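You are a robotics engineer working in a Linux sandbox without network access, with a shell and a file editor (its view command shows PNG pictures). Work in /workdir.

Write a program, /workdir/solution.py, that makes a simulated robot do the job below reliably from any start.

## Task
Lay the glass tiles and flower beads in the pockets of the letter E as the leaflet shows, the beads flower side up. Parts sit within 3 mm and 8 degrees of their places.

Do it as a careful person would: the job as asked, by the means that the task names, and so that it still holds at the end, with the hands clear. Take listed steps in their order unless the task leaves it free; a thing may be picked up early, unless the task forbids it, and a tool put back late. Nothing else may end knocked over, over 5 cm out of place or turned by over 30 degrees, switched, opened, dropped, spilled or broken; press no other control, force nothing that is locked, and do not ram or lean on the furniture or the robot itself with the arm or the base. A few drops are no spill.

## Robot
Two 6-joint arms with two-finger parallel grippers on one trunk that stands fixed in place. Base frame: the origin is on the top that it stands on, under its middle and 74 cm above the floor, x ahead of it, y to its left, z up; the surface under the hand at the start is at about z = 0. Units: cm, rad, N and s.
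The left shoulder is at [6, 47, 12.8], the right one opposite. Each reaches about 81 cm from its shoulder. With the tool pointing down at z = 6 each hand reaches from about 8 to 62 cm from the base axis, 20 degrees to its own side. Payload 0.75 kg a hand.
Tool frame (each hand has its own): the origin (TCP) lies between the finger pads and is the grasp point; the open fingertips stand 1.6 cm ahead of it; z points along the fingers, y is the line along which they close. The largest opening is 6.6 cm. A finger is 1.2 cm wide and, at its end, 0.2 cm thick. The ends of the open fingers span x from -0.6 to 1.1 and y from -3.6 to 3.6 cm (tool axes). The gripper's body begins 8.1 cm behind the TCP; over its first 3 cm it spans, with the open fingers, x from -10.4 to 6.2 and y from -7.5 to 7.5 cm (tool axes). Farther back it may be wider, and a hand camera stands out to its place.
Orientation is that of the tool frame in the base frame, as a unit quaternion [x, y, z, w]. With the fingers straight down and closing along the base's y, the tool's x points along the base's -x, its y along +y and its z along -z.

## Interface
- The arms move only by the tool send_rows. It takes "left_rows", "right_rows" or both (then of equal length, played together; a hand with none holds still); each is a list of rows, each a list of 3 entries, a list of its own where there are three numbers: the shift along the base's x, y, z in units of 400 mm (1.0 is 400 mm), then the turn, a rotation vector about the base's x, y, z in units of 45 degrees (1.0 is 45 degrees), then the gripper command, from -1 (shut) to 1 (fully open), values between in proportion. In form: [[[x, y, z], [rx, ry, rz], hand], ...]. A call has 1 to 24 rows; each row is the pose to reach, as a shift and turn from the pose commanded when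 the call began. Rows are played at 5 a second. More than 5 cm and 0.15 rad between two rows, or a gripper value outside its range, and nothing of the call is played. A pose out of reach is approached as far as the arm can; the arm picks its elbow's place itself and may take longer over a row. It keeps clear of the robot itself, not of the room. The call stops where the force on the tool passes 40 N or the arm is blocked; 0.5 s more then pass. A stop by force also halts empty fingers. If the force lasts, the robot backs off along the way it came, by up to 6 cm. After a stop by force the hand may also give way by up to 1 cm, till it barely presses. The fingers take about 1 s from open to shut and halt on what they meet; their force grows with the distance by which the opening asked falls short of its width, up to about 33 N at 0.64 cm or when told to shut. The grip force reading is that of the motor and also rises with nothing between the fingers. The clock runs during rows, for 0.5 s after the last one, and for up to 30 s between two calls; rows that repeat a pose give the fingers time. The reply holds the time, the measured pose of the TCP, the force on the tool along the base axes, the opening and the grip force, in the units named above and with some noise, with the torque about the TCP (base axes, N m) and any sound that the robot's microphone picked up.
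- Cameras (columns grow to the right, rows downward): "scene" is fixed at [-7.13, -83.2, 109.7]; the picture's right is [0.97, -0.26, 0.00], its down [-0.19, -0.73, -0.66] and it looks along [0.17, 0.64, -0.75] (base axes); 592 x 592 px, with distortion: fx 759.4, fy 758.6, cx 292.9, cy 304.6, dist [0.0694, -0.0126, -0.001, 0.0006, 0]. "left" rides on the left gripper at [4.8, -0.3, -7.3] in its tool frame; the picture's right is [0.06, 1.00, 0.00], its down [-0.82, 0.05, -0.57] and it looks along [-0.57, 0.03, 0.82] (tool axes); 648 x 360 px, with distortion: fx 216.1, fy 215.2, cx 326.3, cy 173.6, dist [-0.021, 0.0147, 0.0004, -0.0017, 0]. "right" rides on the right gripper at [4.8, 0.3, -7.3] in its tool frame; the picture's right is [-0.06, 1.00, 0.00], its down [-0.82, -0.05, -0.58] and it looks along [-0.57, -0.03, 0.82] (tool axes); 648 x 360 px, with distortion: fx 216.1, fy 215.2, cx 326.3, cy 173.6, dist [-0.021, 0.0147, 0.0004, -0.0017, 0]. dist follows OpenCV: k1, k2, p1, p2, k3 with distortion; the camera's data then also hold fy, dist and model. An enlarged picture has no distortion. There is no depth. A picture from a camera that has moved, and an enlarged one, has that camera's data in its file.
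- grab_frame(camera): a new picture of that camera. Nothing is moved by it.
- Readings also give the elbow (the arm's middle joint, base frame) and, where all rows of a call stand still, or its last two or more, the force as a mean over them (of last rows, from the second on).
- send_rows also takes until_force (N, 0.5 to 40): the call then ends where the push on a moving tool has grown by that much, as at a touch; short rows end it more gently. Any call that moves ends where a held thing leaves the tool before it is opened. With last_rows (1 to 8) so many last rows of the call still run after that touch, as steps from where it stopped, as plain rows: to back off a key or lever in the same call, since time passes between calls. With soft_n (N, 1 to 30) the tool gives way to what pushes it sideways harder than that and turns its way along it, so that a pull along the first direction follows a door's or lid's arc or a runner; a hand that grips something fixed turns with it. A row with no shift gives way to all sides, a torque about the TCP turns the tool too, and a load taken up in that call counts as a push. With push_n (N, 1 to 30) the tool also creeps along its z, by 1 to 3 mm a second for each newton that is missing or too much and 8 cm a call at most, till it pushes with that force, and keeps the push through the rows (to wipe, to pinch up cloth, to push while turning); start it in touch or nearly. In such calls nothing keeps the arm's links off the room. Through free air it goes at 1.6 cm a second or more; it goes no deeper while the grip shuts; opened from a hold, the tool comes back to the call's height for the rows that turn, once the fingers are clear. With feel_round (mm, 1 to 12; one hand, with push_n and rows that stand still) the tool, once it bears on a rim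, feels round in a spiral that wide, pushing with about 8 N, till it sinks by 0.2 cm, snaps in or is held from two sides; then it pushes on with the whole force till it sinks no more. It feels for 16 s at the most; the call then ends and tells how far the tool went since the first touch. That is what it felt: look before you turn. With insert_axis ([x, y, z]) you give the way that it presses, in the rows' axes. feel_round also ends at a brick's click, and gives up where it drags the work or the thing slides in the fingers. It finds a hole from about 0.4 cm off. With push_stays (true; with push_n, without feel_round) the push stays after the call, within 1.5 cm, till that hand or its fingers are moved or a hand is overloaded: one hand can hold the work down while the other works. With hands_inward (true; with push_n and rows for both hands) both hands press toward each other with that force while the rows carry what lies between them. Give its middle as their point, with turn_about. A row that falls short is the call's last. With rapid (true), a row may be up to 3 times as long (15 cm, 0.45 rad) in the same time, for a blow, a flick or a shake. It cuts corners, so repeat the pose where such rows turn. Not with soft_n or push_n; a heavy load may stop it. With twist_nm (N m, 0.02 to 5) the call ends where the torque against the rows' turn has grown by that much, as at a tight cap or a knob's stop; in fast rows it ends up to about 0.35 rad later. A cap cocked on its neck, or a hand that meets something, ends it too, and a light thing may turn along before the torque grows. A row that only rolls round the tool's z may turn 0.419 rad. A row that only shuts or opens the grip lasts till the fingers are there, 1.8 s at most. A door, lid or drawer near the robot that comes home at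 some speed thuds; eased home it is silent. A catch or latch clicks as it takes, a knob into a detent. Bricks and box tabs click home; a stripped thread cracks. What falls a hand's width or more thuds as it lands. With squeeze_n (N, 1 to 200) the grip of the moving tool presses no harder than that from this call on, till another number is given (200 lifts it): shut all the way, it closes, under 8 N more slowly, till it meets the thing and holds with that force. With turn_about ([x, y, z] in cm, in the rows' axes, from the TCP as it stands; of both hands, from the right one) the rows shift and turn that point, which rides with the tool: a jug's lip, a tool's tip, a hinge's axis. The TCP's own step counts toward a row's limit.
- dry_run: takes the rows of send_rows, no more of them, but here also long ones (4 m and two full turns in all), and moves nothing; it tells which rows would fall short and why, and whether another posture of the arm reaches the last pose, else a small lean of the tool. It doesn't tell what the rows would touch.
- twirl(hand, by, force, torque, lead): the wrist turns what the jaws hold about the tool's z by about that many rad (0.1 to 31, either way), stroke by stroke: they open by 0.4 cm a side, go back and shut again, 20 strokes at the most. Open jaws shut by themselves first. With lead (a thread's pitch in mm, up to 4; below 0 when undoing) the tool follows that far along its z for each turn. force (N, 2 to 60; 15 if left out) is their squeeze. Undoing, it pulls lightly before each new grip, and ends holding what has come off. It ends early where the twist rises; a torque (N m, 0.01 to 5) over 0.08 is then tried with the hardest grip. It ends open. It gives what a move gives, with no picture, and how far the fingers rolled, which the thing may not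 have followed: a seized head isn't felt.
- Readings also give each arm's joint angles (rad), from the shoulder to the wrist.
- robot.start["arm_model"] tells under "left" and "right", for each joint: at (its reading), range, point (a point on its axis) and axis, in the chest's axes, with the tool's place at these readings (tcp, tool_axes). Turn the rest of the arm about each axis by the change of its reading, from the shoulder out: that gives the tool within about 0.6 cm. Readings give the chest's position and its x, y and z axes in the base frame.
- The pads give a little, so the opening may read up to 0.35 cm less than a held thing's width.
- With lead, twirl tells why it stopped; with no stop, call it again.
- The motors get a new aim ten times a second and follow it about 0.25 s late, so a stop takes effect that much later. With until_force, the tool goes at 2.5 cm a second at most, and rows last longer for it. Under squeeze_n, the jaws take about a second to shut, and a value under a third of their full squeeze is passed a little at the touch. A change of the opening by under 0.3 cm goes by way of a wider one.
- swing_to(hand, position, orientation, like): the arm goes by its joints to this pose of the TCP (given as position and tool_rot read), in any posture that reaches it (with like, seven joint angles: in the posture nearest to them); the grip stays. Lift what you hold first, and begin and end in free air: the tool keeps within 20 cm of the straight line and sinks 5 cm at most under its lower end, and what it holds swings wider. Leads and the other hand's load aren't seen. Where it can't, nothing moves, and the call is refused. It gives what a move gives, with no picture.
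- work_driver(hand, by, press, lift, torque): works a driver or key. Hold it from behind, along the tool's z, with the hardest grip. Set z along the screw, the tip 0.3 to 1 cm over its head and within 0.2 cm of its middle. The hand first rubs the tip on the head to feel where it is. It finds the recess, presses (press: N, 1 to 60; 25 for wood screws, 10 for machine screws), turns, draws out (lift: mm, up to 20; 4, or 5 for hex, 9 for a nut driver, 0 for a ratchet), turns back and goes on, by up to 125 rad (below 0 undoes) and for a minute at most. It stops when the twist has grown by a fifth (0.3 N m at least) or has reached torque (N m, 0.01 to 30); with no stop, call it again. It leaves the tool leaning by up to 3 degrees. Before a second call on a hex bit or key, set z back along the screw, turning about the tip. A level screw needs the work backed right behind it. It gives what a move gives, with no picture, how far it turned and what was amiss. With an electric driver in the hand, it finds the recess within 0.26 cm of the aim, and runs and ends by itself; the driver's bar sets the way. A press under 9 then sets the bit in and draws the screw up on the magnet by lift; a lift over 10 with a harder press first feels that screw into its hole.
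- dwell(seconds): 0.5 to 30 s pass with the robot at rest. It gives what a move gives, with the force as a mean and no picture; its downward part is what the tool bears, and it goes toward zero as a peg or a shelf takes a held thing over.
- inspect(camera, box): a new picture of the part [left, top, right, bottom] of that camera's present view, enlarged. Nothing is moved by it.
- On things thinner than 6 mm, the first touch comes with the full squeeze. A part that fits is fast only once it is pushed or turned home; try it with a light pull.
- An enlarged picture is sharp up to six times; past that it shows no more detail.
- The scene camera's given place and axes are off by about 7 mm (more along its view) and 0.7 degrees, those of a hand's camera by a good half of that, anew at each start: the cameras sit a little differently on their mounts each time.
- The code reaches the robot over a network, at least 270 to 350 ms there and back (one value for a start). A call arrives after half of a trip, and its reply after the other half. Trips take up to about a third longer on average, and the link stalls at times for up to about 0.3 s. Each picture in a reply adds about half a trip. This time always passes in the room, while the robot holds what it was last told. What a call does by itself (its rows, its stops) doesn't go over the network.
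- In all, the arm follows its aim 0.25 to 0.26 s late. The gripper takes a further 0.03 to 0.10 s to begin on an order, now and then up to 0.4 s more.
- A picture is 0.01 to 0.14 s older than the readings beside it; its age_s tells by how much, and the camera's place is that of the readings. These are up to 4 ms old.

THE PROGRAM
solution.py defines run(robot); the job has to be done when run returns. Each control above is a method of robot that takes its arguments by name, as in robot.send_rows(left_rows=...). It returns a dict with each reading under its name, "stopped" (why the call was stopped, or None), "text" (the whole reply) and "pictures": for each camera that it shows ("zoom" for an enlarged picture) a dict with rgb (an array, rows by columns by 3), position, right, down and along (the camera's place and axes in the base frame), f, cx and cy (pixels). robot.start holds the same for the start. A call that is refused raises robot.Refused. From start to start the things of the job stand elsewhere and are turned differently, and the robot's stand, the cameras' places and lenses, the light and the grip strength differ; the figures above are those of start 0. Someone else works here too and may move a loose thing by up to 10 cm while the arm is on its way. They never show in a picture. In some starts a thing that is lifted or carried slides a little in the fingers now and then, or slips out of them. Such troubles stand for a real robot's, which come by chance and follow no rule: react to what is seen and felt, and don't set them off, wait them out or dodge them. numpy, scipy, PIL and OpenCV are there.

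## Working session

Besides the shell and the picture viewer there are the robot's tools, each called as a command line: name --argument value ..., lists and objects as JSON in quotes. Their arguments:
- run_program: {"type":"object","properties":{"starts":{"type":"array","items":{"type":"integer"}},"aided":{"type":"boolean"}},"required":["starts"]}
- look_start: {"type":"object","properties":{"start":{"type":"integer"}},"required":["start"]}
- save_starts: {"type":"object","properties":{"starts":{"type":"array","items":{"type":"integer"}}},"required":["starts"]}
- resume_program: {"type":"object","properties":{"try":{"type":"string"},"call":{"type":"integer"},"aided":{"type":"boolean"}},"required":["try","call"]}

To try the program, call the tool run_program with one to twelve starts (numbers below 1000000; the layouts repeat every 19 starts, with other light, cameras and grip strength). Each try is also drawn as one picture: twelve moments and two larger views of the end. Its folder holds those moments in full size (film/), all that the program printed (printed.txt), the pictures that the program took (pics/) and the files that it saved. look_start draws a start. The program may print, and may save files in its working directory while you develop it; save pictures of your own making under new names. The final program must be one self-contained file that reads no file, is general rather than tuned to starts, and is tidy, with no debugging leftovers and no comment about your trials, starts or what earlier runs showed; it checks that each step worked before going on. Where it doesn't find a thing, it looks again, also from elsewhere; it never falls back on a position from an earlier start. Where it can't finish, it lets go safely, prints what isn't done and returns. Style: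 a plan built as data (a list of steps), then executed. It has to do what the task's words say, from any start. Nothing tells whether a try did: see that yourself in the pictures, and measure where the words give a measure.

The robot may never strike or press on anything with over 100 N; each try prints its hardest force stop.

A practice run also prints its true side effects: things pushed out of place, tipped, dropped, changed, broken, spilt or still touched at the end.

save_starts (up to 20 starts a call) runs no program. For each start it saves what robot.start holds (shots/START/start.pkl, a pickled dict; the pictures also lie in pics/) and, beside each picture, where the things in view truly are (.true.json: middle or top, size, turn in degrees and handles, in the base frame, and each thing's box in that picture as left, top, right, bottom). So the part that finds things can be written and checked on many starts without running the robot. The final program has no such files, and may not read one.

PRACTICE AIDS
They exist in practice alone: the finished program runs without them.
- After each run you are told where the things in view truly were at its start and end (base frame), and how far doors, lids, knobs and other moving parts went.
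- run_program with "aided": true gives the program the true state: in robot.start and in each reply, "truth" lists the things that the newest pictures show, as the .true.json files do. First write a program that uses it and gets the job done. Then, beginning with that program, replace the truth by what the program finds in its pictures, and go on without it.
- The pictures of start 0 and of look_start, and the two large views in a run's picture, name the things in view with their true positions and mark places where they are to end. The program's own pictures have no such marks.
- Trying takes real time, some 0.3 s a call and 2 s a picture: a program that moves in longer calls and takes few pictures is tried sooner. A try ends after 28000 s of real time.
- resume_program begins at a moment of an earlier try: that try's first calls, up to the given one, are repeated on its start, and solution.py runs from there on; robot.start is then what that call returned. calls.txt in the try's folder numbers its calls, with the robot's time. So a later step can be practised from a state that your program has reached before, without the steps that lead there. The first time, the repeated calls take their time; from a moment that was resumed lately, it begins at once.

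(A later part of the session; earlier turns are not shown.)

```bash
cd /workdir && sed -n 461,900p solution.py
```

```text
    """Whether a bead shows its flower. A tile is alike on both sides."""
    return not shape.round or abs(petals(pic, T)) > PLAIN_FLOWER


def fit_part(pic, guess, shape, spans, hidden):
    """A part's pose in the camera's frame, looked for within spans (x, y, height, turn) of a guess."""
    per_cm = pic.f / norm(guess[:3, 3])
    turning = np.array([1, 1, 1, not shape.round])
    sigma = 0.5, 0.5, 0.3, 0.015, 0.015, 1e-4 if shape.round else 0.1
    steps = max(0.09, spans[0] / 9) * np.array([1, 1, 5, 1.2])
    poses, offsets = nearby(guess, spans * turning, steps)
    scores = np.zeros(len(poses))
    for turn in np.unique(offsets[:, 3]):
        same = offsets[:, 3] == turn
        scores[same] = score_poses(pic, poses[same], shape.outline(guess @ flat(0, 0, 0, turn))[::2],
                                   max(1.5, steps[0] * per_cm), 0.4, hidden=hidden)
    fine, fits = max(1.0, 0.03 * per_cm), []
    for _ in range(3):
        best = np.argmax(scores)
        scores[np.abs((offsets - offsets[best]) / steps).max(1) < 1.5] = -1
        close, shifts = nearby(poses[best], np.minimum(1.01 * steps, np.add(spans, 0.01)) * turning, steps / [3, 3, 3, 2])
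        marks = score_poses(pic, close, shape.edges(poses[best])[::2], 1.3 * fine, 0.2, hidden=hidden)
        for height in np.unique(shifts[:, 2]):
            start = close[np.argmax(np.where(shifts[:, 2] == height, marks, -1))]
            fits.append(fit_edges(pic, start, shape.edges, sigma, (2 * fine, 2, 2), 0.02, hidden=hidden))
    return max(fits, key=lambda fit: fit.score)


def fit_lying(pic, fit, shape, hidden):
    """The fit of a part that lies on the table or in a tray, tried again at those heights: a bevel can pass for the outline."""
    def merit(fit):
        height = (pic.pose @ fit.pose)[2, 3]
        return fit.score - 0.5 * max(0, -0.25 - height, height - TRAY_FLOOR - 0.1)
    starts = [inv(pic.pose) @ pic.grounded(fit.pose, z) for z in (-0.1, TRAY_FLOOR)]
    return max([fit] + [fit_part(pic, start, shape, (0.2, 0.2, 0, 0), hidden) for start in starts], key=merit)


def fit_held(pic, seen, shape, hidden):
    """The pose of a part that may have slid or swung between the fingers since it was last seen."""
    fine, starts = max(1.0, 0.03 * pic.f / norm(seen[:3, 3])), []
    pinch = shift(z=0.9)
    slides = np.array([shift(x, 0, z) for x, z in grid(*2 * [np.arange(-0.64, 0.65, 0.08)])])
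    for swing in np.radians(np.arange(-6, 7) * (7 if shape.round else 4)):
        swung = seen @ pinch @ pose(rot_y(swing)) @ inv(pinch)
        scores = score_poses(pic, swung @ slides, shape.details(swung)[::2], 1.6 * fine, 0.2, hidden=hidden)
        starts.append((scores.max() - 0.1 * abs(swing), swung @ slides[np.argmax(scores)]))
    ranges = (3 * fine, 2 * fine, 2, 2)
    fits = [fit_edges(pic, start, shape.details, (0.3, 0.1, 0.3, 0.01, 0.1, 0.05), ranges, 0.02, hidden=hidden)
            for _, start in sorted(starts, key=lambda pair: -pair[0])[:5]]
    fits = [fit for fit in fits if norm(((fit.pose - seen) @ pinch)[:3, 3]) < 0.8]
    unmoved = fit_edges(pic, seen, shape.details, (0.1, 0.05, 0.1, 0.01, 0.03, 0.03), ranges, 0.02, hidden=hidden)
    return max(fits + [unmoved], key=lambda fit: fit.score + 0.07 * (fit is unmoved))


def fit_seated(pic, seat, shape, hidden):
    """The fit of a part that lies flat in a pocket, and by how much it beats that of one which rests on the rim."""
    fine, model, turning = max(1.0, 0.03 * pic.f / norm(seat[:3, 3])), shape.sunk.edges, not shape.round
    sigma, tilted = (0.1, 0.1, 0.03, 0.005, 0.005, 0.05 if turning else 1e-4), []
    for angle in np.arange(8) * np.pi / 4:
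        guess = seat @ twist([0, 0, PART_HIGH + POCKET_DEPTH / 2, *0.23 * rot_z(angle)[0]]) @ shift(z=-PART_HIGH)
        poses = nearby(guess, (0.5, 0.5, 0, 0.13 * turning), (0.06, 0.06, 1, 0.06))[0]
        tilted.append(poses[np.argmax(score_poses(pic, poses, model(guess), 1.3 * fine, 0.2, hidden=hidden))])
    lying = nearby(seat, (0.08, 0.08, 0, 0.05 * turning), (0.07, 0.07, 1, 0.04))[0]
    lying, tilted = (max((fit_edges(pic, start, model, sigma, (2, 2, 2), 0.02, hidden=hidden) for start in starts),
                         key=lambda fit: fit.score) for starts in (lying, tilted))
    return lying, lying.score - tilted.score


def judge_seat(pic, seat, colour):
    """Whether a picture shows the right part flat in its seat, with any flower up. None if it does not tell."""
    shape, hidden = shape_of(colour), pic.mask(pic.fingers, 2)
    uv = pic.pixels(carry(seat, shape.corners))
    if not pic.inside(uv).all() or np.mean(sample(hidden, uv)) > 0.3:
        return None
    fit, lead = fit_seated(pic, seat, shape, hidden)
    if lead < -0.03 or fit.score < 0.45 or part_colour(pic, fit.pose, shape, hidden) != colour or not face_up(pic, fit.pose, shape):
        return False
    centred = np.abs(untwist(inv(seat) @ fit.pose) / [0.17, 0.17, 1, 1, 1, 0.12]).max() < 1
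    return True if lead > 0.02 and fit.share > 0.6 and centred else None


def fit_anyhow(pic, middle, shape, hidden):
    """Likely poses in the camera's frame of a part that lies near a line of sight, at any height and tilt."""
    per_cm, starts = pic.f / norm(middle[:3, 3]), []
    places = nearby(middle, (0.91, 0.91, 1.81, 0), (0.15, 0.15, 0.45, 1))[0]
    for tilt in np.radians([0, 14, 30, 60, 90]):
        for turn in np.arange(0, 2 * np.pi if tilt else shape.period, np.radians(30 if shape.round else 15)):
            attitude = pose(rot_z(turn) @ rot_y(tilt)) @ shift(z=-PART_HIGH / 2)
            camera = inv(middle @ attitude)[:3, 3]
            if camera[2] > 0.3 * norm(camera):
                scores = score_poses(pic, places @ attitude, shape.edges(middle @ attitude)[::3], 0.1 * per_cm, 0.3, hidden=hidden)
                starts.append((scores.max() - 0.03 * tilt, places[np.argmax(scores)] @ attitude))
    ranges = [max(2, reach * per_cm) for reach in (0.2, 0.14, 0.1, 0.06, 0, 0)]
    return [fit_edges(pic, start, shape.edges, (0.5, 0.5, 0.5, 0.15, 0.15, 1e-4 if shape.round else 0.15), ranges, 0.02, hidden=hidden)
            for _, start in sorted(starts, key=lambda pair: -pair[0])[:24]]


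# ------------------------------------------------------------------ searching the table

class Overview:
    """A picture laid out on a level plane over the table, with the cells that it shows clearly."""

    def __init__(self, pic, z, cell, hidden):
        xs, ys = np.arange(-16, 72, cell), np.arange(-64, 64, cell)
        self.cell, self.points = cell, grid(xs, ys, [z]).reshape(len(xs), len(ys), 3)
        local = carry(inv(pic.pose), self.points)
        uv, distance = pic.pixels(local), norm(local, axis=-1)
        self.seen = (pic.inside(uv) & (local[..., 2] > 1) & (sample(hidden, uv) == 0)
                     & (pic.pose[2, 3] - z > 0.36 * distance) & (pic.f > 4 * distance))
        self.soft = sample(pic.soft, uv)

    def disc(self, radius):
        return cv2.getStructuringElement(cv2.MORPH_ELLIPSE, (2 * round(radius / self.cell) + 1,) * 2)

    def shows(self, xy, radius):
        return bool(self.seen[norm(self.points[..., :2] - xy[:2], axis=-1) < radius].all())

    def spots(self):
        """Places and colours of the part-sized patches that differ from the ground all round them."""
        log = np.log(cv2.blur(self.soft, (round(1.0 / self.cell),) * 2))
        solid = cv2.erode(self.seen.astype(np.uint8), self.disc(0.6)) > 0
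        light = log.mean(-1)
        tint, steps = log - light[..., None], []
        light += 0.2 * (log.min(-1) > np.log(262))      # what is overexposed is brighter than it reads
        for step in np.round(circle(16)[:, :2] * 2.6 / self.cell).astype(int):
            beside = [np.roll(layer, step, (0, 1)) for layer in (tint, light, solid)]
            change = norm(tint - beside[0], axis=-1) + 0.5 * np.maximum(light - beside[1], 0)
            steps.append(np.where(beside[2], change, np.inf))
        steps = np.sort(steps, 0)
        in_view = np.isfinite(steps).sum(0) * solid
        standing_out = np.select([in_view > 9, in_view > 6], [steps[2], steps[0] - 0.05])
        count, labels = cv2.connectedComponents((standing_out > 0.16).astype(np.uint8))
        found = []
        for label in range(1, count):
            strength = standing_out[labels == label].max()
            patch = (labels == label) & (standing_out > 0.5 * strength)
            middle, area = self.points[patch].mean(0), patch.sum() * self.cell ** 2
            near = self.soft[self.seen & (norm(self.points - middle, axis=-1) < 1.1)] - 15
            colour = colour_of(near) if area > 1.2 and len(near) else ''
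            if colour and (colour != 'white' or (strength > 0.2 and 2.2 < area < 8 and np.median(near) > 90)):
                found.append((middle[:2], colour))
        return found

    def patches(self, colour, near):
        """The likeliest places for a part of a known colour near a point, whatever it lies on."""
        match = (colour_names(self.soft) == colour) & self.seen & (self.soft.max(-1) > 30)
        if colour == 'white' and match.any():
            pale = self.soft.min(-1)
            bright = pale > max(120, 0.66 * np.quantile(pale[self.seen], 0.995))
            match = cv2.morphologyEx(np.uint8(match & bright), cv2.MORPH_OPEN, self.disc(0.8))
        inner, outer = (cv2.filter2D(np.float32(match), -1, disc / disc.sum()) for disc in (self.disc(0.9), self.disc(2.4)))
        likely = np.where(inner > 0.4, 2 + inner - 0.7 * outer - 0.02 * norm(self.points - near, axis=-1), 0)
        found = []
        while likely.max() > 0 and len(found) < 3:
            found.append(self.points[np.unravel_index(np.argmax(likely), likely.shape)])
            likely[norm(self.points - found[-1], axis=-1) < 2.2] = 0
        return found

    def tray_beside(self, xy):
        """The pose of a wooden tray that stands beside a place, fitted by its nearest corner, or None."""
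        red, _, blue = np.log(self.soft[self.seen]).T
        wood = 2.5 * red - 1.5 * blue
        offsets = self.points[self.seen] - [*xy, 0]
        near = np.abs(norm(offsets[:, :2], axis=1) - 4.2) < 2.6
        votes = np.tanh((wood[near] - np.quantile(wood, 0.15) - 0.95) / 0.2)
        bins, found = np.arange(-7, 7.01, self.cell), []
        for yaw in np.radians(np.arange(0, 360, 3)):
            x, y, _ = (offsets[near] @ rot_z(yaw)).T
            area = np.histogram2d(x, y, (bins, bins), weights=votes)[0].cumsum(0).cumsum(1)
            corner = bins[1:][list(np.unravel_index(np.argmax(area), area.shape))]
            found.append((area.max(), corner.min(), flat(*xy, 0, yaw) @ shift(*corner - TRAY_HALF)))
        area, depth, tray = max(found, key=lambda match: match[0])
        return tray if area * self.cell ** 2 > 6 and depth < 0 and np.mean(votes < -0.9) > 0.3 else None

    def plain(self, xy):
        """Whether the ground round a place is in view and all of one kind."""
        near = norm(self.points[..., :2] - xy, axis=-1) < 3.0
        log = np.log(cv2.blur(self.soft, (3, 3))[near])
        return bool(self.seen[near].all() and np.ptp(log - log.mean(1, keepdims=True), axis=0).max() < 0.12)


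def letter_guesses(pic, hidden):
    """The likeliest poses of the letter in a picture, at any place and turn."""
    view = Overview(pic, LETTER_TOP, 0.3, hidden)
    pale, seen = np.log(view.soft[..., 2]), view.seen.astype(np.float32)
    detail = [cv2.GaussianBlur(pale * seen, (0, 0), size) / (cv2.GaussianBlur(seen, (0, 0), size) + 1e-6) for size in (1, 5)]
    image = (np.tanh((detail[0] - detail[1]) / 0.2) * seen).astype(np.float32)
    guesses = []
    for yaw in np.radians(np.arange(0, 360, 4)):
        drawing = np.zeros((95, 95), np.float32)
        for corners, shade in [(OUTLINE, 1)] + [(pocket_at(p) + POCKET_HALF * SQUARE, 0.3) for p in POCKETS]:
            cells = (corners @ rot_z(yaw).T)[:, 1::-1] / view.cell + 47
            cv2.fillPoly(drawing, [np.round(16 * cells).astype(np.int32)], shade, shift=4)
        match = cv2.filter2D(image, -1, cv2.GaussianBlur(drawing, (0, 0), 1) - cv2.GaussianBlur(drawing, (0, 0), 5))
        best = np.unravel_index(np.argmax(match), match.shape)
        guesses.append((match[best], flat(*view.points[best], yaw)))
    chosen = []
    for _, guess in sorted(guesses, key=lambda pair: -pair[0]):
        if all(np.abs(untwist(inv(guess) @ other) * [1, 1, 1, 9, 9, 9]).max() > 1.5 for other in chosen):
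            chosen.append(guess)
    return chosen[:4]


# ------------------------------------------------------------------ the arms

UPPER_ARM, FOREARM, HAND, ELBOW_BEND = 30.59, 30.0, 19.97, 0.196
JOINT_LOW = np.array([-2.9, -1.7, ELBOW_BEND + 0.3, -2.9, 0.3, -2.9])
JOINT_HIGH = np.array([2.9, 1.19, 3.05, 2.9, 2.15, 2.9])
VIEW_ERRORS = np.array([0.08, 0.08, 0.05, 0.003, 0.003, 0.008])
USUAL_ERRORS = np.array([0.014, 0.008, 0.008, 0.025, 0.025, 0.07, 0.1, 0.1, 0.1, 0.006, 0.006, 0.006])
WIDEST, SHUT = 6.6, 0.0
WIDE_BOX, CLOSE_BOX, AHEAD_BOX = [114, 0, 534, 233], [204, 60, 444, 193], [204, 12, 444, 145]


class Trouble(Exception):
    """Something did not go as planned, and the step has to be taken afresh."""


def between(a, b, longest):
    """Evenly spaced poses after a, up to b."""
    move, turn = b[:3, 3] - a[:3, 3], rotvec(b[:3, :3] @ a[:3, :3].T)
    count = int(max(norm(move) / longest, norm(turn) / 0.148)) + 1
    return [pose(Rotation.from_rotvec(turn * s).as_matrix() @ a[:3, :3], a[:3, 3] + move * s)
            for s in np.arange(1, count + 1) / count]


class Arm:
    """One arm. Poses are those of the tip frame, corrected by the arm's calibration."""

    def __init__(self, robot, side):
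        self.robot, self.side, self.sign = robot, side, 1 if side == 'right' else -1
        self.reading = robot.start
        model, chest = robot.start['arm_model'][side], np.array(robot.start['chest position'])
        self.shoulder = chest + model['point'][1]
        tool = pose(Rotation.from_matrix(np.transpose(model['tool_axes'])).as_matrix(), chest + model['tcp'])
        self.tip_in_camera = self.tip_as_given = inv(Picture(robot.start['pictures'][side]).pose) @ tool @ TIP
        self.errors, self.views, self.letter = np.zeros(12), [], None
        self.slack = np.zeros(6)
        self.aimed_axes = tool[:3, :3]
        self.opening = self.width = WIDEST

    # kinematics

    def forward(self, q):
        waist, upper, fore = rot_z(self.sign * q[0]), q[1] + ELBOW_BEND, q[1] + q[2]
        R = waist @ rot_y(fore) @ rot_z(self.sign * q[3]) @ rot_y(q[4]) @ rot_z(self.sign * q[5])
        wrist = UPPER_ARM * rot_y(upper)[:, 2] + FOREARM * rot_y(fore)[:, 2]
        return pose(R, self.shoulder + waist @ wrist + HAND * R[:, 2])

    def joints(self, tool):
        x, y, z = wrist = tool[:3, 3] - HAND * tool[:3, 2] - self.shoulder
        waist = np.arctan2(y, x)
        elbow = np.arccos(np.clip((wrist @ wrist - UPPER_ARM ** 2 - FOREARM ** 2) / (2 * UPPER_ARM * FOREARM), -1, 1))
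        upper = np.arctan2(np.hypot(x, y), z) - np.arctan2(FOREARM * np.sin(elbow), UPPER_ARM + FOREARM * np.cos(elbow))
        M = (rot_z(waist) @ rot_y(upper + elbow)).T @ tool[:3, :3]
        return np.array([self.sign * waist, upper - ELBOW_BEND, elbow + ELBOW_BEND, self.sign * np.arctan2(M[1, 2], M[0, 2]),
                         np.arccos(np.clip(M[2, 2], -1, 1)), self.sign * np.arctan2(M[2, 1], -M[2, 0])])

    def tip_from(self, tool, errors=None):
        """Where the fingertips truly are when the tool is read at this pose."""
        errors = self.errors if errors is None else errors
        q = self.joints(tool)
        return self.forward(q + errors[:6]) @ inv(self.forward(q)) @ tool @ TIP @ twist(errors[6:])

    def tool_for(self, tip):
        tool = tip @ inv(TIP)
        for _ in range(3):
            tool = tip @ inv(self.tip_from(tool)) @ tool
        return tool

    def strain(self, tip):
        """How awkward a pose is: it grows as the arm stretches and the wrist rolls. Out of reach it is infinite."""
        q = self.joints(tip @ inv(TIP)) - self.errors[:6]
        if np.any((q < JOINT_LOW) | (q > JOINT_HIGH)):
            return np.inf
        return 4 * max(0, JOINT_LOW[2] + 0.35 - q[2]) + 0.15 * q[5] ** 2 + 0.3 * q[3] ** 2

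    def polar(self, tip):
        """A pose as distance and bearing from the shoulder, height, turn from that bearing, and lean."""
        x, y = (tip[:3, 3] - self.shoulder)[:2]
        axis = rot_z(-yaw_of(tip)) @ tip[:3, 2]
        bearing = np.arctan2(y, x)
        return np.array([np.hypot(x, y), bearing, tip[2, 3], wrap(yaw_of(tip) - bearing), np.arctan2(axis[0], -axis[2])])

    def from_polar(self, out, bearing, z, turn, lean):
        return pointing([*self.shoulder[:2] + out * rot_z(bearing)[:2, 0], z], bearing + turn, lean)

    # readings

    def tool(self):
        return pose(Rotation.from_quat(self.reading[self.side + '_tool_rot']).as_matrix(),
                    self.reading[self.side + '_position'])

    def tip(self):
        return self.tip_from(self.tool())

    def holding(self):
        return self.opening == SHUT and self.width > 0.8

    def look(self, box):
        """An enlarged picture from the hand's camera, placed by the arm's reading and calibration."""
        pic = Picture(self.robot.inspect(camera=self.side, box=box)['pictures']['zoom'])
        pic.pose = self.tip() @ inv(self.tip_in_camera)
        pic.fingers = [carry(self.tip_in_camera, body) for body in finger_bodies(self.width)]
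        return pic

    # motion

    def dead_band(self, tool):
        """How far each joint trails its aim because of friction."""
        out = norm((tool[:3, 3] - self.shoulder)[:2])
        return np.array([2.2, 0.3 * out, 7.0, 2.5, 3.0, 2.0]) / 1000

    def aim(self):
        return pose(self.aimed_axes, self.forward(self.joints(self.tool()) + self.slack)[:3, 3])

    def rows(self, base, aims):
        grip, rows, last = 2 * self.opening / WIDEST - 1, [], np.zeros(3)
        for T in aims:
            turn = rotvec(T[:3, :3] @ base[:3, :3].T)
            last = turn if norm(turn - last) < np.pi else turn * (1 - 2 * np.pi / norm(turn))
            rows.append([((T[:3, 3] - base[:3, 3]) / 40).tolist(), (last / (np.pi / 4)).tolist(), grip])
        return {self.side + '_rows': rows}

    def can_follow(self, tips):
        """Whether the robot can pass these poses without meeting itself."""
        picks = np.unique(np.linspace(0, len(tips) - 1, 24).round().astype(int))
        try:
            reply = self.robot.dry_run(**self.rows(self.aim(), [self.tool_for(tips[k]) for k in picks]))
        except self.robot.Refused:
            return False
        return 'every row is in reach' in reply['text']

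    def send(self, aims, touching=False):
        """Play tool poses, and keep track of where in its dead band each joint stands."""
        before, last, slack = self.joints(self.tool()), self.aim(), self.slack
        first, loaded = self.joints(last), self.holding() and self.width < 2.6
        self.reading = self.robot.send_rows(**self.rows(last, aims))
        self.width = self.reading[self.side + '_grip_width']
        band = self.dead_band(self.tool()) + 0.03 * touching
        if np.abs(self.joints(aims[-1]) - first).max() < 0.15:
            slack = np.clip(slack + self.joints(aims[-1]) - first - (self.joints(self.tool()) - before), -band, band)
        else:
            for a, b in zip([last] + aims, aims):
                slack = np.clip(slack + self.joints(b) - self.joints(a), -band, band)
        self.slack, self.aimed_axes = slack, aims[-1][:3, :3]
        short = np.abs(untwist(inv(aims[-1]) @ self.tool()) / [3, 3, 3, 0.09, 0.09, 0.09]).max() > 1
        stopped = self.reading['stopped']
        if short or stopped:
            if not stopped:
                self.reading = self.robot.send_rows(**self.rows(aims[-1], aims[-2::-1] + [last]))
            self.aimed_axes, self.slack = self.tool()[:3, :3], np.zeros(6)
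            raise Trouble(stopped or 'the hand did not get where it was sent')
        if loaded and not self.holding():
            raise Trouble('the part has slipped out')

    def step(self, tip, turn=False, touching=False):
        """A short straight move; without turn the hand keeps the axes that it was last told."""
        start, goal = self.aim(), self.tool_for(tip)
        now = self.joints(self.tool())
        axes = goal[:3, :3] @ self.tool()[:3, :3].T @ start[:3, :3] if turn else start[:3, :3]
        band, aim, wanted = self.dead_band(goal), pose(axes, goal[:3, 3]), (goal @ TIP)[:3, 3]
        bias = now + self.slack - self.joints(start)
        miss = (self.forward(now) @ TIP)[:3, 3] - (self.tool() @ TIP)[:3, 3]
        trials = []
        for _ in range(40):
            asked = self.joints(aim) + bias
            short = wanted + miss - (self.forward(np.clip(now, asked - band, asked + band)) @ TIP)[:3, 3]
            trials.append((norm(short), aim))
            aim = pose(axes, np.clip(aim[:3, 3] + 0.8 * short, goal[:3, 3] - 2, goal[:3, 3] + 2))
        aim = min(trials, key=lambda trial: trial[0])[1]
        aims = between(start, aim, 1.5)[:23]
        self.send(aims + aims[-1:], touching)

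    def settle(self, tip, across, up, tries):
        """Step until the fingertips are this near to their place."""
        for _ in range(tries):
            miss = tip[:3, 3] - self.tip()[:3, 3]
            if norm(miss[:2]) < across and abs(miss[2]) < up:
                break
            self.step(tip)

    def follow(self, tips):
        """Move along a chain of tip poses."""
        aims = [self.tool_for(tip) for tip in tips + tips[-1:]]
        while aims:
            rows = [self.aim()]
            while aims and len(rows) < 22 and norm(rotvec(rows[-1][:3, :3] @ rows[0][:3, :3].T)) < 2.4:
                rows += between(rows[-1], aims.pop(0), 4.9)
            self.send(rows[1:25])

    def sweep(self, goal):
        """Swing straight to a polar pose, high above the table."""
        start = self.polar(self.tip())
        self.follow([self.from_polar(*start + share * (goal - start)) for share in np.linspace(0.1, 1, 10)])

    def grip(self, opening):
        """Open or shut the fingers. The arm is aimed at where it stands, so that it neither creeps nor presses."""
        self.opening = opening
        self.send([pose(self.aimed_axes, self.tool()[:3, 3])] * 2, touching=True)

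    def still_holding(self):
        """Read the fingers afresh."""
        self.width = self.robot.dwell(seconds=0.5)[self.side + '_grip_width']
        return self.holding()


def fit_errors(arms, letter):
    """Fit the arms' errors to their views of the letter. Gives the letter's pose, or None if the views disagree."""
    def misses(x):
        back, errors = inv(flat(x[0], x[1], LETTER_TOP, x[2])), x[3:].reshape(len(arms), -1)
        offs = [untwist(back @ arm.tip_from(tool, own) @ inv(arm.tip_in_camera) @ seen)
                for arm, own in zip(arms, errors) for tool, seen in arm.views]
        return np.r_[(offs / VIEW_ERRORS).ravel(), (errors / USUAL_ERRORS).ravel()]
    first = np.r_[letter[:2, 3], yaw_of(letter), np.ravel([arm.errors for arm in arms])]
    best = least_squares(misses, first, x_scale=np.r_[1, 1, 0.1, np.tile(USUAL_ERRORS, len(arms))])
    if np.abs(best.fun).max() > 6:
        return None
    for arm, own in zip(arms, best.x[3:].reshape(len(arms), -1)):
        arm.errors = own
    return flat(best.x[0], best.x[1], LETTER_TOP, best.x[2])


# ------------------------------------------------------------------ what stands on the table

GRIP_HEIGHT, CRUISE = 0.62, 5.8
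ROOMY, NARROW = 3.7, 2.9
LEAN_RANGE = np.radians([-33, 43])
# The robot's own body as capsules: two ends, the radius, and the radius that the arms refuse to enter.
ROBOT_BODY = [((0, 0, -9), (0, 0, 1), 4.6, 4.6), ((0, 0, 5), (-12, 0, 56), 2.6, 2.6),
              ((6, 47, 0), (6, 47, 13), 7.0, 9.4), ((6, -47, 0), (6, -47, 13), 7.0, 9.4)]


class Part:
    """A loose part. Until it is measured from close by, its turn is unknown and its colour a guess."""

    def __init__(self, colour, at):
        self.colour, self.pose, self.measured, self.failures = colour, at, False, 0
        self.tray = None       # the pose of a tray that stands beside it
        self.shunned = []      # the yaws of the holds that have failed on it
```

```bash
cd /workdir && sed -n 901,1320p solution.py
```

```text
        self.seen = None       # its pose in the frame of the camera that measured it last
        self.arm = None        # the arm that holds it
        self.astray = False    # whether it has fallen, and may lie tilted or on the letter
        self.upright = True    # whether any flower is on top
        self.ready = False     # whether it is held so that it can go straight into its pocket

    @property
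    def shape(self):
        return shape_of(self.colour)

    @property
    def held(self):
        """Its pose in the tip frame of the hand that holds it."""
        return inv(self.arm.tip_in_camera) @ self.seen

    @property
    def lean(self):
        """The lean of the holding hand at which it is level."""
        return np.arctan2(-self.held[0, 2], -self.held[2, 2])

    def held_well(self):
        """Whether the hand stays clear of the letter when it sets the part into a pocket."""
        lowest = carry(inv(self.held), hand_points(2 * PART_HALF)[0])[:, 2].min()
        return lowest > POCKET_DEPTH - 0.2 and LEAN_RANGE[0] - 0.08 < self.lean < LEAN_RANGE[1]

    def shuns(self, hold):
        """How often the fingers have failed to close on it from about this direction."""
        return sum(abs(wrap(yaw_of(hold.tip) - yaw, np.pi)) < 0.6 for yaw in self.shunned)

    def distance(self, xy):
        return norm(self.pose[:2, 3] - xy[:2])


@lru_cache
def hand_points(opening):
    """Points on the fingers, the camera and the gripper's body in the tip frame, and the room that each wants."""
    fingers = [(x, side * (opening / 2 + y), -back) for back in (0, 0.4, 0.9, 1.5, 2.2, 3, 4.5, 7) for side in (1, -1)
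               for x in (-0.5 - 0.37 * back, 0, 0.5 + 0.2 * back) for y in (0.1 * back, 0.15 + 0.455 * back)]
    body = grid(np.linspace(-10.85, 5.75, 7), np.linspace(-7.5, 7.5, 5), [-9.65])
    camera = [(x, y, z) for x, z in ((6.3, -7.5), (7.7, -9.55)) for y in (-2.3, 0, 2.3)]
    points = np.vstack([fingers, camera, body, body[::2] - [0, 0, 4], body[::2] * [0.7, 0.7, 2.3]])
    return points, np.minimum(0.3 - 0.12 * points[:, 2], 1.5)


def grip_pose(place, yaw, lean, offset):
    """Where the fingertips go to hold a part whose underside is at this place, offset ahead of its middle."""
    centre = carry(place, [0, 0, PART_HIGH / 2]) + offset * rot_z(yaw)[:, 0]
    return pointing(centre + [0, 0, GRIP_HEIGHT - PART_HIGH / 2 + 0.25 * abs(np.sin(lean))], yaw, lean)


class Table:
    """What is known of the letter, the leaflet and the parts."""

    def __init__(self):
        self.letter = self.leaflet = None
        self.loose, self.filled = [], []

    def seat(self, pocket):
        """The pose of a part that sits in a pocket."""
        return self.letter @ seat_in_letter(pocket)

    def holds(self, pocket, place):
        """Whether a part at this place sits in a pocket."""
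        offset = inv(self.seat(pocket)) @ place
        return norm(offset[:3, 3]) < 0.3 and tilt_of(offset) < 0.09

    def can_lie(self, place, shape):
        """Whether a part could lie like this: neither in the air, nor inside the letter or a part in its pocket."""
        middle = carry(inv(self.letter) @ place, [0, 0, PART_HIGH / 2])
        return (-0.5 < carry(place, shape.corners)[:, 2].min() < LETTER_TOP + (0.3 if tilt_of(place) > 0.09 else 1.1)
                and not any(np.all((bar.min(0) < middle) & (middle < bar.max(0) - [0, 0, 0.3])) for bar in LETTER_BARS)
                and all(norm(middle - pocket_at(pocket)) > 1 for pocket in self.filled))

    def places(self, colour):
        """The poses of the parts of a colour that are in their pockets or have been measured on the table."""
        return ([self.seat(pocket) for pocket in self.filled if COLOURS[pocket] == colour]
                + [part.pose for part in self.loose if part.colour == colour and part.measured])

    def from_letter(self, spot):
        return norm(np.maximum(np.abs(carry(inv(self.letter), spot))[:2] - OUTLINE.max(0)[:2], 0))

    def room(self, spot):
        """The distance from a point on the table to the nearest part or to the letter."""
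        return min([self.from_letter(spot) + PART_HALF] + [part.distance(spot) for part in self.loose])

    def covered(self, pic, letter=True):
        """The pixels in which no loose part is looked for."""
        camera = inv(pic.pose)
        bodies = [carry(camera @ self.leaflet, LEAFLET + np.sign(LEAFLET - [5, 0, 0]) * [0.7, 1.2, 1.2])]
        bodies += [carry(camera, 1.1 * radius * circle(12) + centre)
                   for a, b, radius, _ in ROBOT_BODY for centre in np.linspace(a, b, 24) if centre[2] > -1]
        if letter:
            bodies += [carry(camera @ self.letter, bar + 0.3 * np.sign(bar - bar.mean(0))) for bar in LETTER_BARS]
            bodies += [carry(camera @ self.seat(pocket), 1.2 * TILE.corners) for pocket in self.filled]
        return pic.mask(bodies + pic.fingers, 3)

    def strays(self, pic, colour, near):
        """Points on the lines of sight on which a picture may show a part of this colour that is not accounted for."""
        known = [carry(inv(pic.pose) @ place, 1.05 * TILE.corners) for place in self.places(colour)]
        return Overview(pic, LETTER_TOP, 0.2, self.covered(pic, letter=False) | pic.mask(known)).patches(colour, near)

    def obstacles(self, but=None, letter=True):
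        """A function that tells how badly a hand lacks room: 0 not at all, 1 when it touches something."""
        boxes = [(self.letter @ shift(*bar.mean(0)), np.ptp(bar, axis=0) / 2) for bar in LETTER_BARS if letter]
        boxes += [(self.seat(pocket), (PART_HALF, PART_HALF, PART_HIGH)) for pocket in self.filled]
        boxes += [(part.pose, (PART_HALF, PART_HALF, PART_HIGH) if part.measured else (1.3, 1.3, 1.4))
                  for part in self.loose if part is not but]
        boxes.append((np.eye(4), (200, 200, 0)))
        if but and but.tray is not None:
            boxes.append((but.tray, (TRAY_HALF, TRAY_HALF, TRAY_HIGH + but.pose[2, 3])))
        frames, halves = np.array([inv(T) for T, _ in boxes]), np.array([half for _, half in boxes])
        slope = np.array([-LEAFLET_HIGH, LEAFLET_RUN]) / np.hypot(LEAFLET_HIGH, LEAFLET_RUN)
        leaflet = inv(self.leaflet)

        def lack(tip, opening):
            points, wanted = hand_points(opening)
            points = carry(tip, points)
            beyond = np.abs(points @ frames[:, :3, :3].transpose(0, 2, 1) + frames[:, None, :3, 3]) - halves[:, None]
            gaps = [(norm(np.maximum(beyond, 0), axis=-1) + np.minimum(beyond.max(-1), 0)).min(0)]
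            x, y, z = carry(leaflet, points).T
            gaps.append(np.max([slope @ [x, z], np.abs(y) - LEAFLET_HALF, x - LEAFLET_DEEP, z - LEAFLET_HIGH], 0) - 0.5)
            for a, b, _, radius in ROBOT_BODY:
                axis = np.subtract(b, a)
                foot = a + np.clip((points - a) @ axis / (axis @ axis), 0, 1)[:, None] * axis
                gaps.append(np.maximum(norm(points - foot, axis=1) - radius, -0.15))
            gap = np.min(gaps, 0)
            return max(0, np.max(1 - gap / np.where(gap > 0, wanted, 0.3)))
        return lack


# ------------------------------------------------------------------ choosing poses and routes

LEANS = {np.radians(degrees): cost for degrees, cost in
         ((0, 0), (12, 0.6), (-12, 0.7), (22, 1.5), (-22, 1.6), (32, 3.0), (-32, 3.0))}
RELAY_COST, NO_WAY = 6.0, 1000.0
Hold = namedtuple('Hold', 'cost arm tip opening lean offset')


def pose_cost(arm, tip, opening, lack):
    strain = max(arm.strain(tip), arm.strain(shift(z=max(CRUISE - tip[2, 3], 0)) @ tip))
    if np.isinf(strain):
        return np.inf
    tight = lack(tip, opening)
    return strain + 4 * tight ** 2 if tight < 1.7 else np.inf


def rated(arm, tip, lack, lean=0.0, offset=0.0):
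    """A hold with its cost, and with the opening that leaves the fingers enough room."""
    cost, opening = pose_cost(arm, tip, ROOMY, lack), ROOMY
    if cost > 1.2 and np.isfinite(arm.strain(tip)):
        cost, opening = min((cost, opening), (pose_cost(arm, tip, NARROW, lack) + 0.6, NARROW))
    return Hold(cost + LEANS[lean] / 2 + 2 * abs(offset), arm, tip, opening, lean, offset)


def easiest(options):
    return sorted((hold for hold in options if np.isfinite(hold.cost)), key=lambda hold: hold.cost)


def turns(period):
    return np.arange(0, 2 * np.pi - 0.01, period)


def holds(arms, place, period, lack, offsets=(0,)):
    """Every way to have the fingers round a part at this place, the easiest first."""
    return easiest(rated(arm, grip_pose(place, yaw_of(place) + turn, lean, offset), lack, lean, offset)
                   for arm, lean, turn, offset in product(arms, LEANS, turns(period), offsets))


def puts(part, place, lack, tilt=0.0):
    """Every way to have a held part on a place, level or tilted, the easiest first."""
    resting = pose(rot_y(tilt), (0, 0, -carry(pose(rot_y(tilt)), part.shape.corners)[:, 2].min()))
    return easiest(rated(part.arm, place @ flat(0, 0, 0, turn) @ resting @ inv(part.held), lack)
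                   for turn in turns(part.shape.period))


def pairs(picks, drops):
    """The picks and drops that suit each other, with their cost, the easiest first."""
    return sorted(((pick.cost + drop.cost, pick, drop) for pick, drop in product(picks, drops)
                   if pick.arm is drop.arm and pick.lean == drop.lean), key=lambda pair: pair[0])


def effort(picks, drops):
    """The cost of the best way from a place to a pocket, with or without a stop on the table."""
    if not picks or not drops:
        return NO_WAY
    return min([picks[0].cost + drops[0].cost + RELAY_COST] + [cost for cost, _, _ in pairs(picks, drops)[:1]])


def routes(arm, goal, lack):
    """Chains of poses to a goal: up, round the shoulder and down. The roomiest comes first."""
    start, end = arm.polar(arm.tip()), arm.polar(goal)
    near = norm((arm.tip() - goal)[:2, 3]) < 12
    found = []
    for lift, (inner, outer) in product((0, 7, 15), ((0, 99), (22, 99), (22, 40), (26, 26))):
        raised = [np.r_[p[:2], max(p[2], CRUISE + lift), p[3:]] for p in (start, end)]
        drawn = [np.r_[np.clip(p[0], inner, outer), p[1:]] for p in raised]
        corners, chain, aloft = [start, raised[0], drawn[0], drawn[1], raised[1], end], [], []
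        for leg, (a, b) in enumerate(zip(corners, corners[1:])):
            d = b - a
            size = max(norm([d[0], d[1] * max(a[0], b[0]), d[2]]) / 4.4, np.hypot(d[1] + d[3], d[4]) / 0.14)
            if size > 0.05:
                poses = [arm.from_polar(*a + d * s) for s in np.linspace(0, 1, int(size) + 2)[1:]]
                chain += poses + poses[-1:]
                aloft += poses if 0 < leg < 4 else []
        if all(np.isfinite(arm.strain(tip)) for tip in aloft):
            tight = max([lack(shift(z=-0.7) @ tip, max(arm.opening, 2.2)) for tip in aloft[:-1]], default=0)
            found.append((5 * tight + 0.02 * len(chain), chain[:-1] or [goal]))
            if tight == 0 and (near or len(found) > 3):
                break
    return [chain for cost, chain in sorted(found, key=lambda route: route[0]) if cost < 10]


def viewpoints(arm, target, height, turn, slant, lack):
    """Poses from which the hand's camera sees a point, the easiest first."""
    x, y = (target - arm.shoulder)[:2]
    found = []
    for lean, more, lift in product(np.radians([0, 15, -15, 22, 30, -30]), (0, 0.5, -0.5, 1.2, -1.2, 2, -2), (0, 5)):
        hand = pointing([0, 0, height + lift], np.arctan2(y, x) + turn + more, lean)
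        camera, sight = (hand @ inv(arm.tip_in_camera))[:3, 3], hand[:3, :3] @ [-0.2, 0, 1]
        tip = shift(*(target - camera - sight * (target[2] - camera[2]) / sight[2])) @ hand
        cost = pose_cost(arm, tip, WIDEST, lack) + (2 + 4 * slant) * abs(lean - slant) + abs(more) + 0.15 * lift
        found.append((cost + 0.3 * max(0, 20 - arm.polar(tip)[0]), tip))
    return [view for view in sorted(found, key=lambda view: view[0]) if np.isfinite(view[0])]


# ------------------------------------------------------------------ the job

LEAFLET_STEPS = [('green', [(0, 0), (0, 2), (3, 2), (6, 0), (6, 2)]),
                 ('yellow', [(0, 1), (2, 0), (4, 0), (6, 1)]),
                 ('blue', [(3, 0), (3, 3)]), ('red', [(0, 3), (6, 3)]),
                 ('white', [(1, 0), (3, 1), (5, 0)])]
COLOURS = {pocket: colour for colour, pockets in LEAFLET_STEPS for pocket in pockets}
REST = np.array([25, 0, 24, 0, 0])
ASLANT = np.radians(22)


class Job:
    def __init__(self, robot):
        self.robot, self.table = robot, Table()
        self.arms = [Arm(robot, 'left'), Arm(robot, 'right')]
        self.scenes, self.scene_error = [], np.eye(4)
        self.empty_spots = []     # where a hand looked for a part in vain
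        self.searches = 0         # how often the whole table has been searched in vain
        self.last_place = None    # where a part was that has been moved
        self.lost = None          # the colour of a part that has fallen or sits badly, and about where it is
        self.load = None          # the part that is held
        self.reviewed = []        # the pockets that have passed the last check
        self.trouble = None       # what has gone wrong and still has to be recovered from

    # moving

    def travel(self, arm, tip):
        """Move to a pose by a free route, if there is one."""
        for chain in routes(arm, tip, self.table.obstacles())[:3]:
            if arm.can_follow(chain):
                arm.follow(chain)
                return True
        return False

    def park(self, arm):
        rest = arm.from_polar(*REST)
        if norm((arm.tip() - rest)[:3, 3]) > 4 and not self.travel(arm, rest):
            raise Trouble('the arm has no way back')

    def go(self, arm, tip):
        self.park(self.arms[arm is self.arms[0]])
        return self.travel(arm, tip)

    def view(self, arms, target, height, turn=0.0, slant=0.0, box=WIDE_BOX):
        """Take a picture of a point from above or aslant, with whichever of these hands does it best."""
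        lack = self.table.obstacles()
        options = [(cost, arm, tip) for arm in arms for cost, tip in viewpoints(arm, target, height, turn, slant, lack)]
        for _, arm, tip in sorted(options, key=lambda option: option[0])[:8]:
            arm.opening = SHUT if arm.holding() else WIDEST
            if self.go(arm, tip):
                return arm.look(box)
        raise Trouble('no hand can look there')

    def scene(self):
        high, wide = self.robot.start['pictures']['scene']['rgb'].shape[:2]
        pic = Picture(self.robot.inspect(camera='scene', box=[0, 0, wide, high])['pictures']['zoom'])
        pic.pose = self.scene_error @ pic.pose
        return pic

    # finding the letter and the leaflet

    def find_letter(self, pic, least):
        """Search a whole picture for the letter."""
        hidden = self.hand_mask(pic)
        fits = [fit_letter(pic, inv(pic.pose) @ guess, 1.0, hidden, self.table.filled) for guess in letter_guesses(pic, hidden)]
        fit = max(fits, key=lambda fit: fit.found * fit.share)
        if fit.share < least or fit.found < 80:
            return False
        self.table.letter = pic.grounded(fit.pose, LETTER_TOP)
        return True

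    def hand_mask(self, pic):
        """The pixels that the fingers and what they hold cover."""
        held = [carry(self.load.seen, 1.05 * self.load.shape.corners)] if self.load and pic.fingers else []
        return pic.mask(pic.fingers + held, 3)

    def track_letter(self, pic, doubt):
        """The letter's pose in a hand's picture, or None if it is not where it was."""
        guess, hidden = inv(pic.pose) @ self.table.letter, self.hand_mask(pic)
        fit = (seek_letter if doubt > 1.5 else fit_letter)(pic, guess, doubt, hidden, self.table.filled)
        if fit.share < 0.8 and doubt < 1.5:
            fit = fit_letter(pic, guess, 1.5, hidden, self.table.filled)
        if fit.share < 0.65 or fit.found < 25 or apart(pic.pose @ fit.pose, self.table.letter) > max(1.8, doubt - 2.2):
            return None
        self.table.letter = pic.grounded(fit.pose, LETTER_TOP)
        return fit.pose

    def sight_letter(self, pic, arm, doubt):
        """The letter's pose in a hand's picture. If it is gone, it is looked for from high up and with the scene camera."""
        seen = self.track_letter(pic, doubt)
        if seen is not None:
            return seen
        for turn in (0, 1.0, -1.0):
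            if self.find_letter(self.view([arm], self.table.letter[:3, 3], 20, turn), 0.7):
                raise Trouble('the letter had been moved')
            self.park(arm)
            if self.find_letter(self.scene(), 0.5):
                raise Trouble('the letter had been moved')
        raise Trouble('the letter is not to be seen')

    def overviews(self):
        """Pictures of the whole table: the scene camera's, then the hands' from high up."""
        yield self.scenes[-1]
        for arm in self.arms:
            for lean in (0, 0.4):
                arm.sweep([38, 0.9 * arm.sign, 30, 0, lean])
                yield arm.look(WIDE_BOX)
            arm.sweep(REST)

    def get_bearings(self):
        """Draw the arms back, and find the letter and the leaflet behind it."""
        self.scenes.append(self.scene())
        for arm in self.arms:
            arm.sweep(REST)
        self.scenes.append(self.scene())
        table = self.table
        for pic in self.overviews():
            if table.letter is None:
                self.find_letter(pic, 0.5)
            if table.letter is not None and table.leaflet is None:
                fit = fit_leaflet(pic, inv(pic.pose) @ shift(*table.letter[:2, 3] + [18, 0]), 20, self.hand_mask(pic))
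                if fit.found > 50 and fit.share > 0.4:
                    table.leaflet = level(pic.pose @ fit.pose, 0)
            if table.leaflet is not None:
                return
        raise Trouble('the letter or the leaflet is not to be seen')

    def calibrate(self, arm):
        """Learn from three views of the letter where the fingertips and the camera truly are."""
        views, fingers, usual = [], [], arm.tip_as_given
        for height, turn in ((11, 0), (9, -0.8), (7, 0.8)):
            pic = self.view([arm], self.table.letter[:3, 3], height, turn * arm.sign)
            fit = fit_fingers(pic, usual, arm.width)
            if fit.share > 0.7:
                fingers.append(untwist(inv(usual) @ fit.pose))
            views.append((arm.tool(), self.sight_letter(pic, arm, 6)))
        if not fingers:
            raise Trouble('the fingertips are not to be seen')
        arm.tip_in_camera = usual @ twist(np.median(fingers, 0))
        arm.views = views
        letter = fit_errors([arm], self.table.letter)
        if letter is None:
            raise Trouble('the views of the letter do not agree')
        self.table.letter = arm.letter = letter

    def match_hands(self):
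        """Make the two arms agree on where the letter is. One that saw it before it was moved looks again."""
        for arm in self.arms:
            self.sight_letter(self.view([arm], self.table.letter[:3, 3], 9), arm, 6)
            if apart(self.table.letter, arm.letter) > 0.5 or abs(yaw_of(inv(arm.letter) @ self.table.letter)) > 0.03:
                self.calibrate(arm)
        letter = fit_errors(self.arms, self.table.letter)
        self.table.letter = self.table.letter if letter is None else letter

    # finding the parts

    def take_stock(self):
        """Set the scene camera right by the letter, and list the parts that it shows."""
        for arm in self.arms:
            self.park(arm)
        table, pic = self.table, self.scene()
        fit = fit_letter(pic, inv(pic.pose) @ table.letter, 3.0, self.hand_mask(pic))
        seen = pic.grounded(fit.pose, LETTER_TOP)
        if fit.share > 0.6 and apart(table.letter, seen) < 3.5:
            self.scene_error = shift(*(table.letter - seen)[:2, 3])
            table.leaflet = self.scene_error @ table.leaflet
        self.scenes[1:] = [pic]
        for pic in self.scenes[::-1]:
            pic.pose = self.scene_error @ pic.pose
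            self.note_parts(pic)

    def note_parts(self, pic, spared=None):
        """Bring the list of loose parts up to date with a picture. A spared part stays on it, seen or not."""
        table = self.table
        view = Overview(pic, 0.9, 0.25, table.covered(pic) | self.hand_mask(pic))
        spots = [(xy, colour) for xy, colour in view.spots() if min(norm(xy - arm.shoulder[:2]) for arm in self.arms) < 72]
        for xy, colour in spots:
            part = min(table.loose, key=lambda part: part.distance(xy), default=None)
            if part is None or part.distance(xy) > 2.4:
                doubtful = colour == 'white' or not pic.fingers
                if not doubtful or all(norm(xy - empty) > 2.4 for empty in self.empty_spots):
                    table.loose.append(Part(colour, shift(*xy)))
            elif pic.fingers and view.shows(xy, 1.2) and (not part.measured or part.colour == 'white' != colour):
                part.pose, part.measured = shift(*xy), False
                part.colour = part.colour if colour == 'white' else colour
        for part in table.loose[:]:
            unseen = part is not spared and all(part.distance(xy) > 2.4 for xy, _ in spots)
            if pic.fingers and not part.measured and unseen and view.shows(part.pose[:2, 3], 3.0):
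                self.strike_off(part)

    def strike_off(self, part):
        self.table.loose.remove(part)
        self.empty_spots.append(part.pose[:2, 3])

    def listed(self, colour):
```

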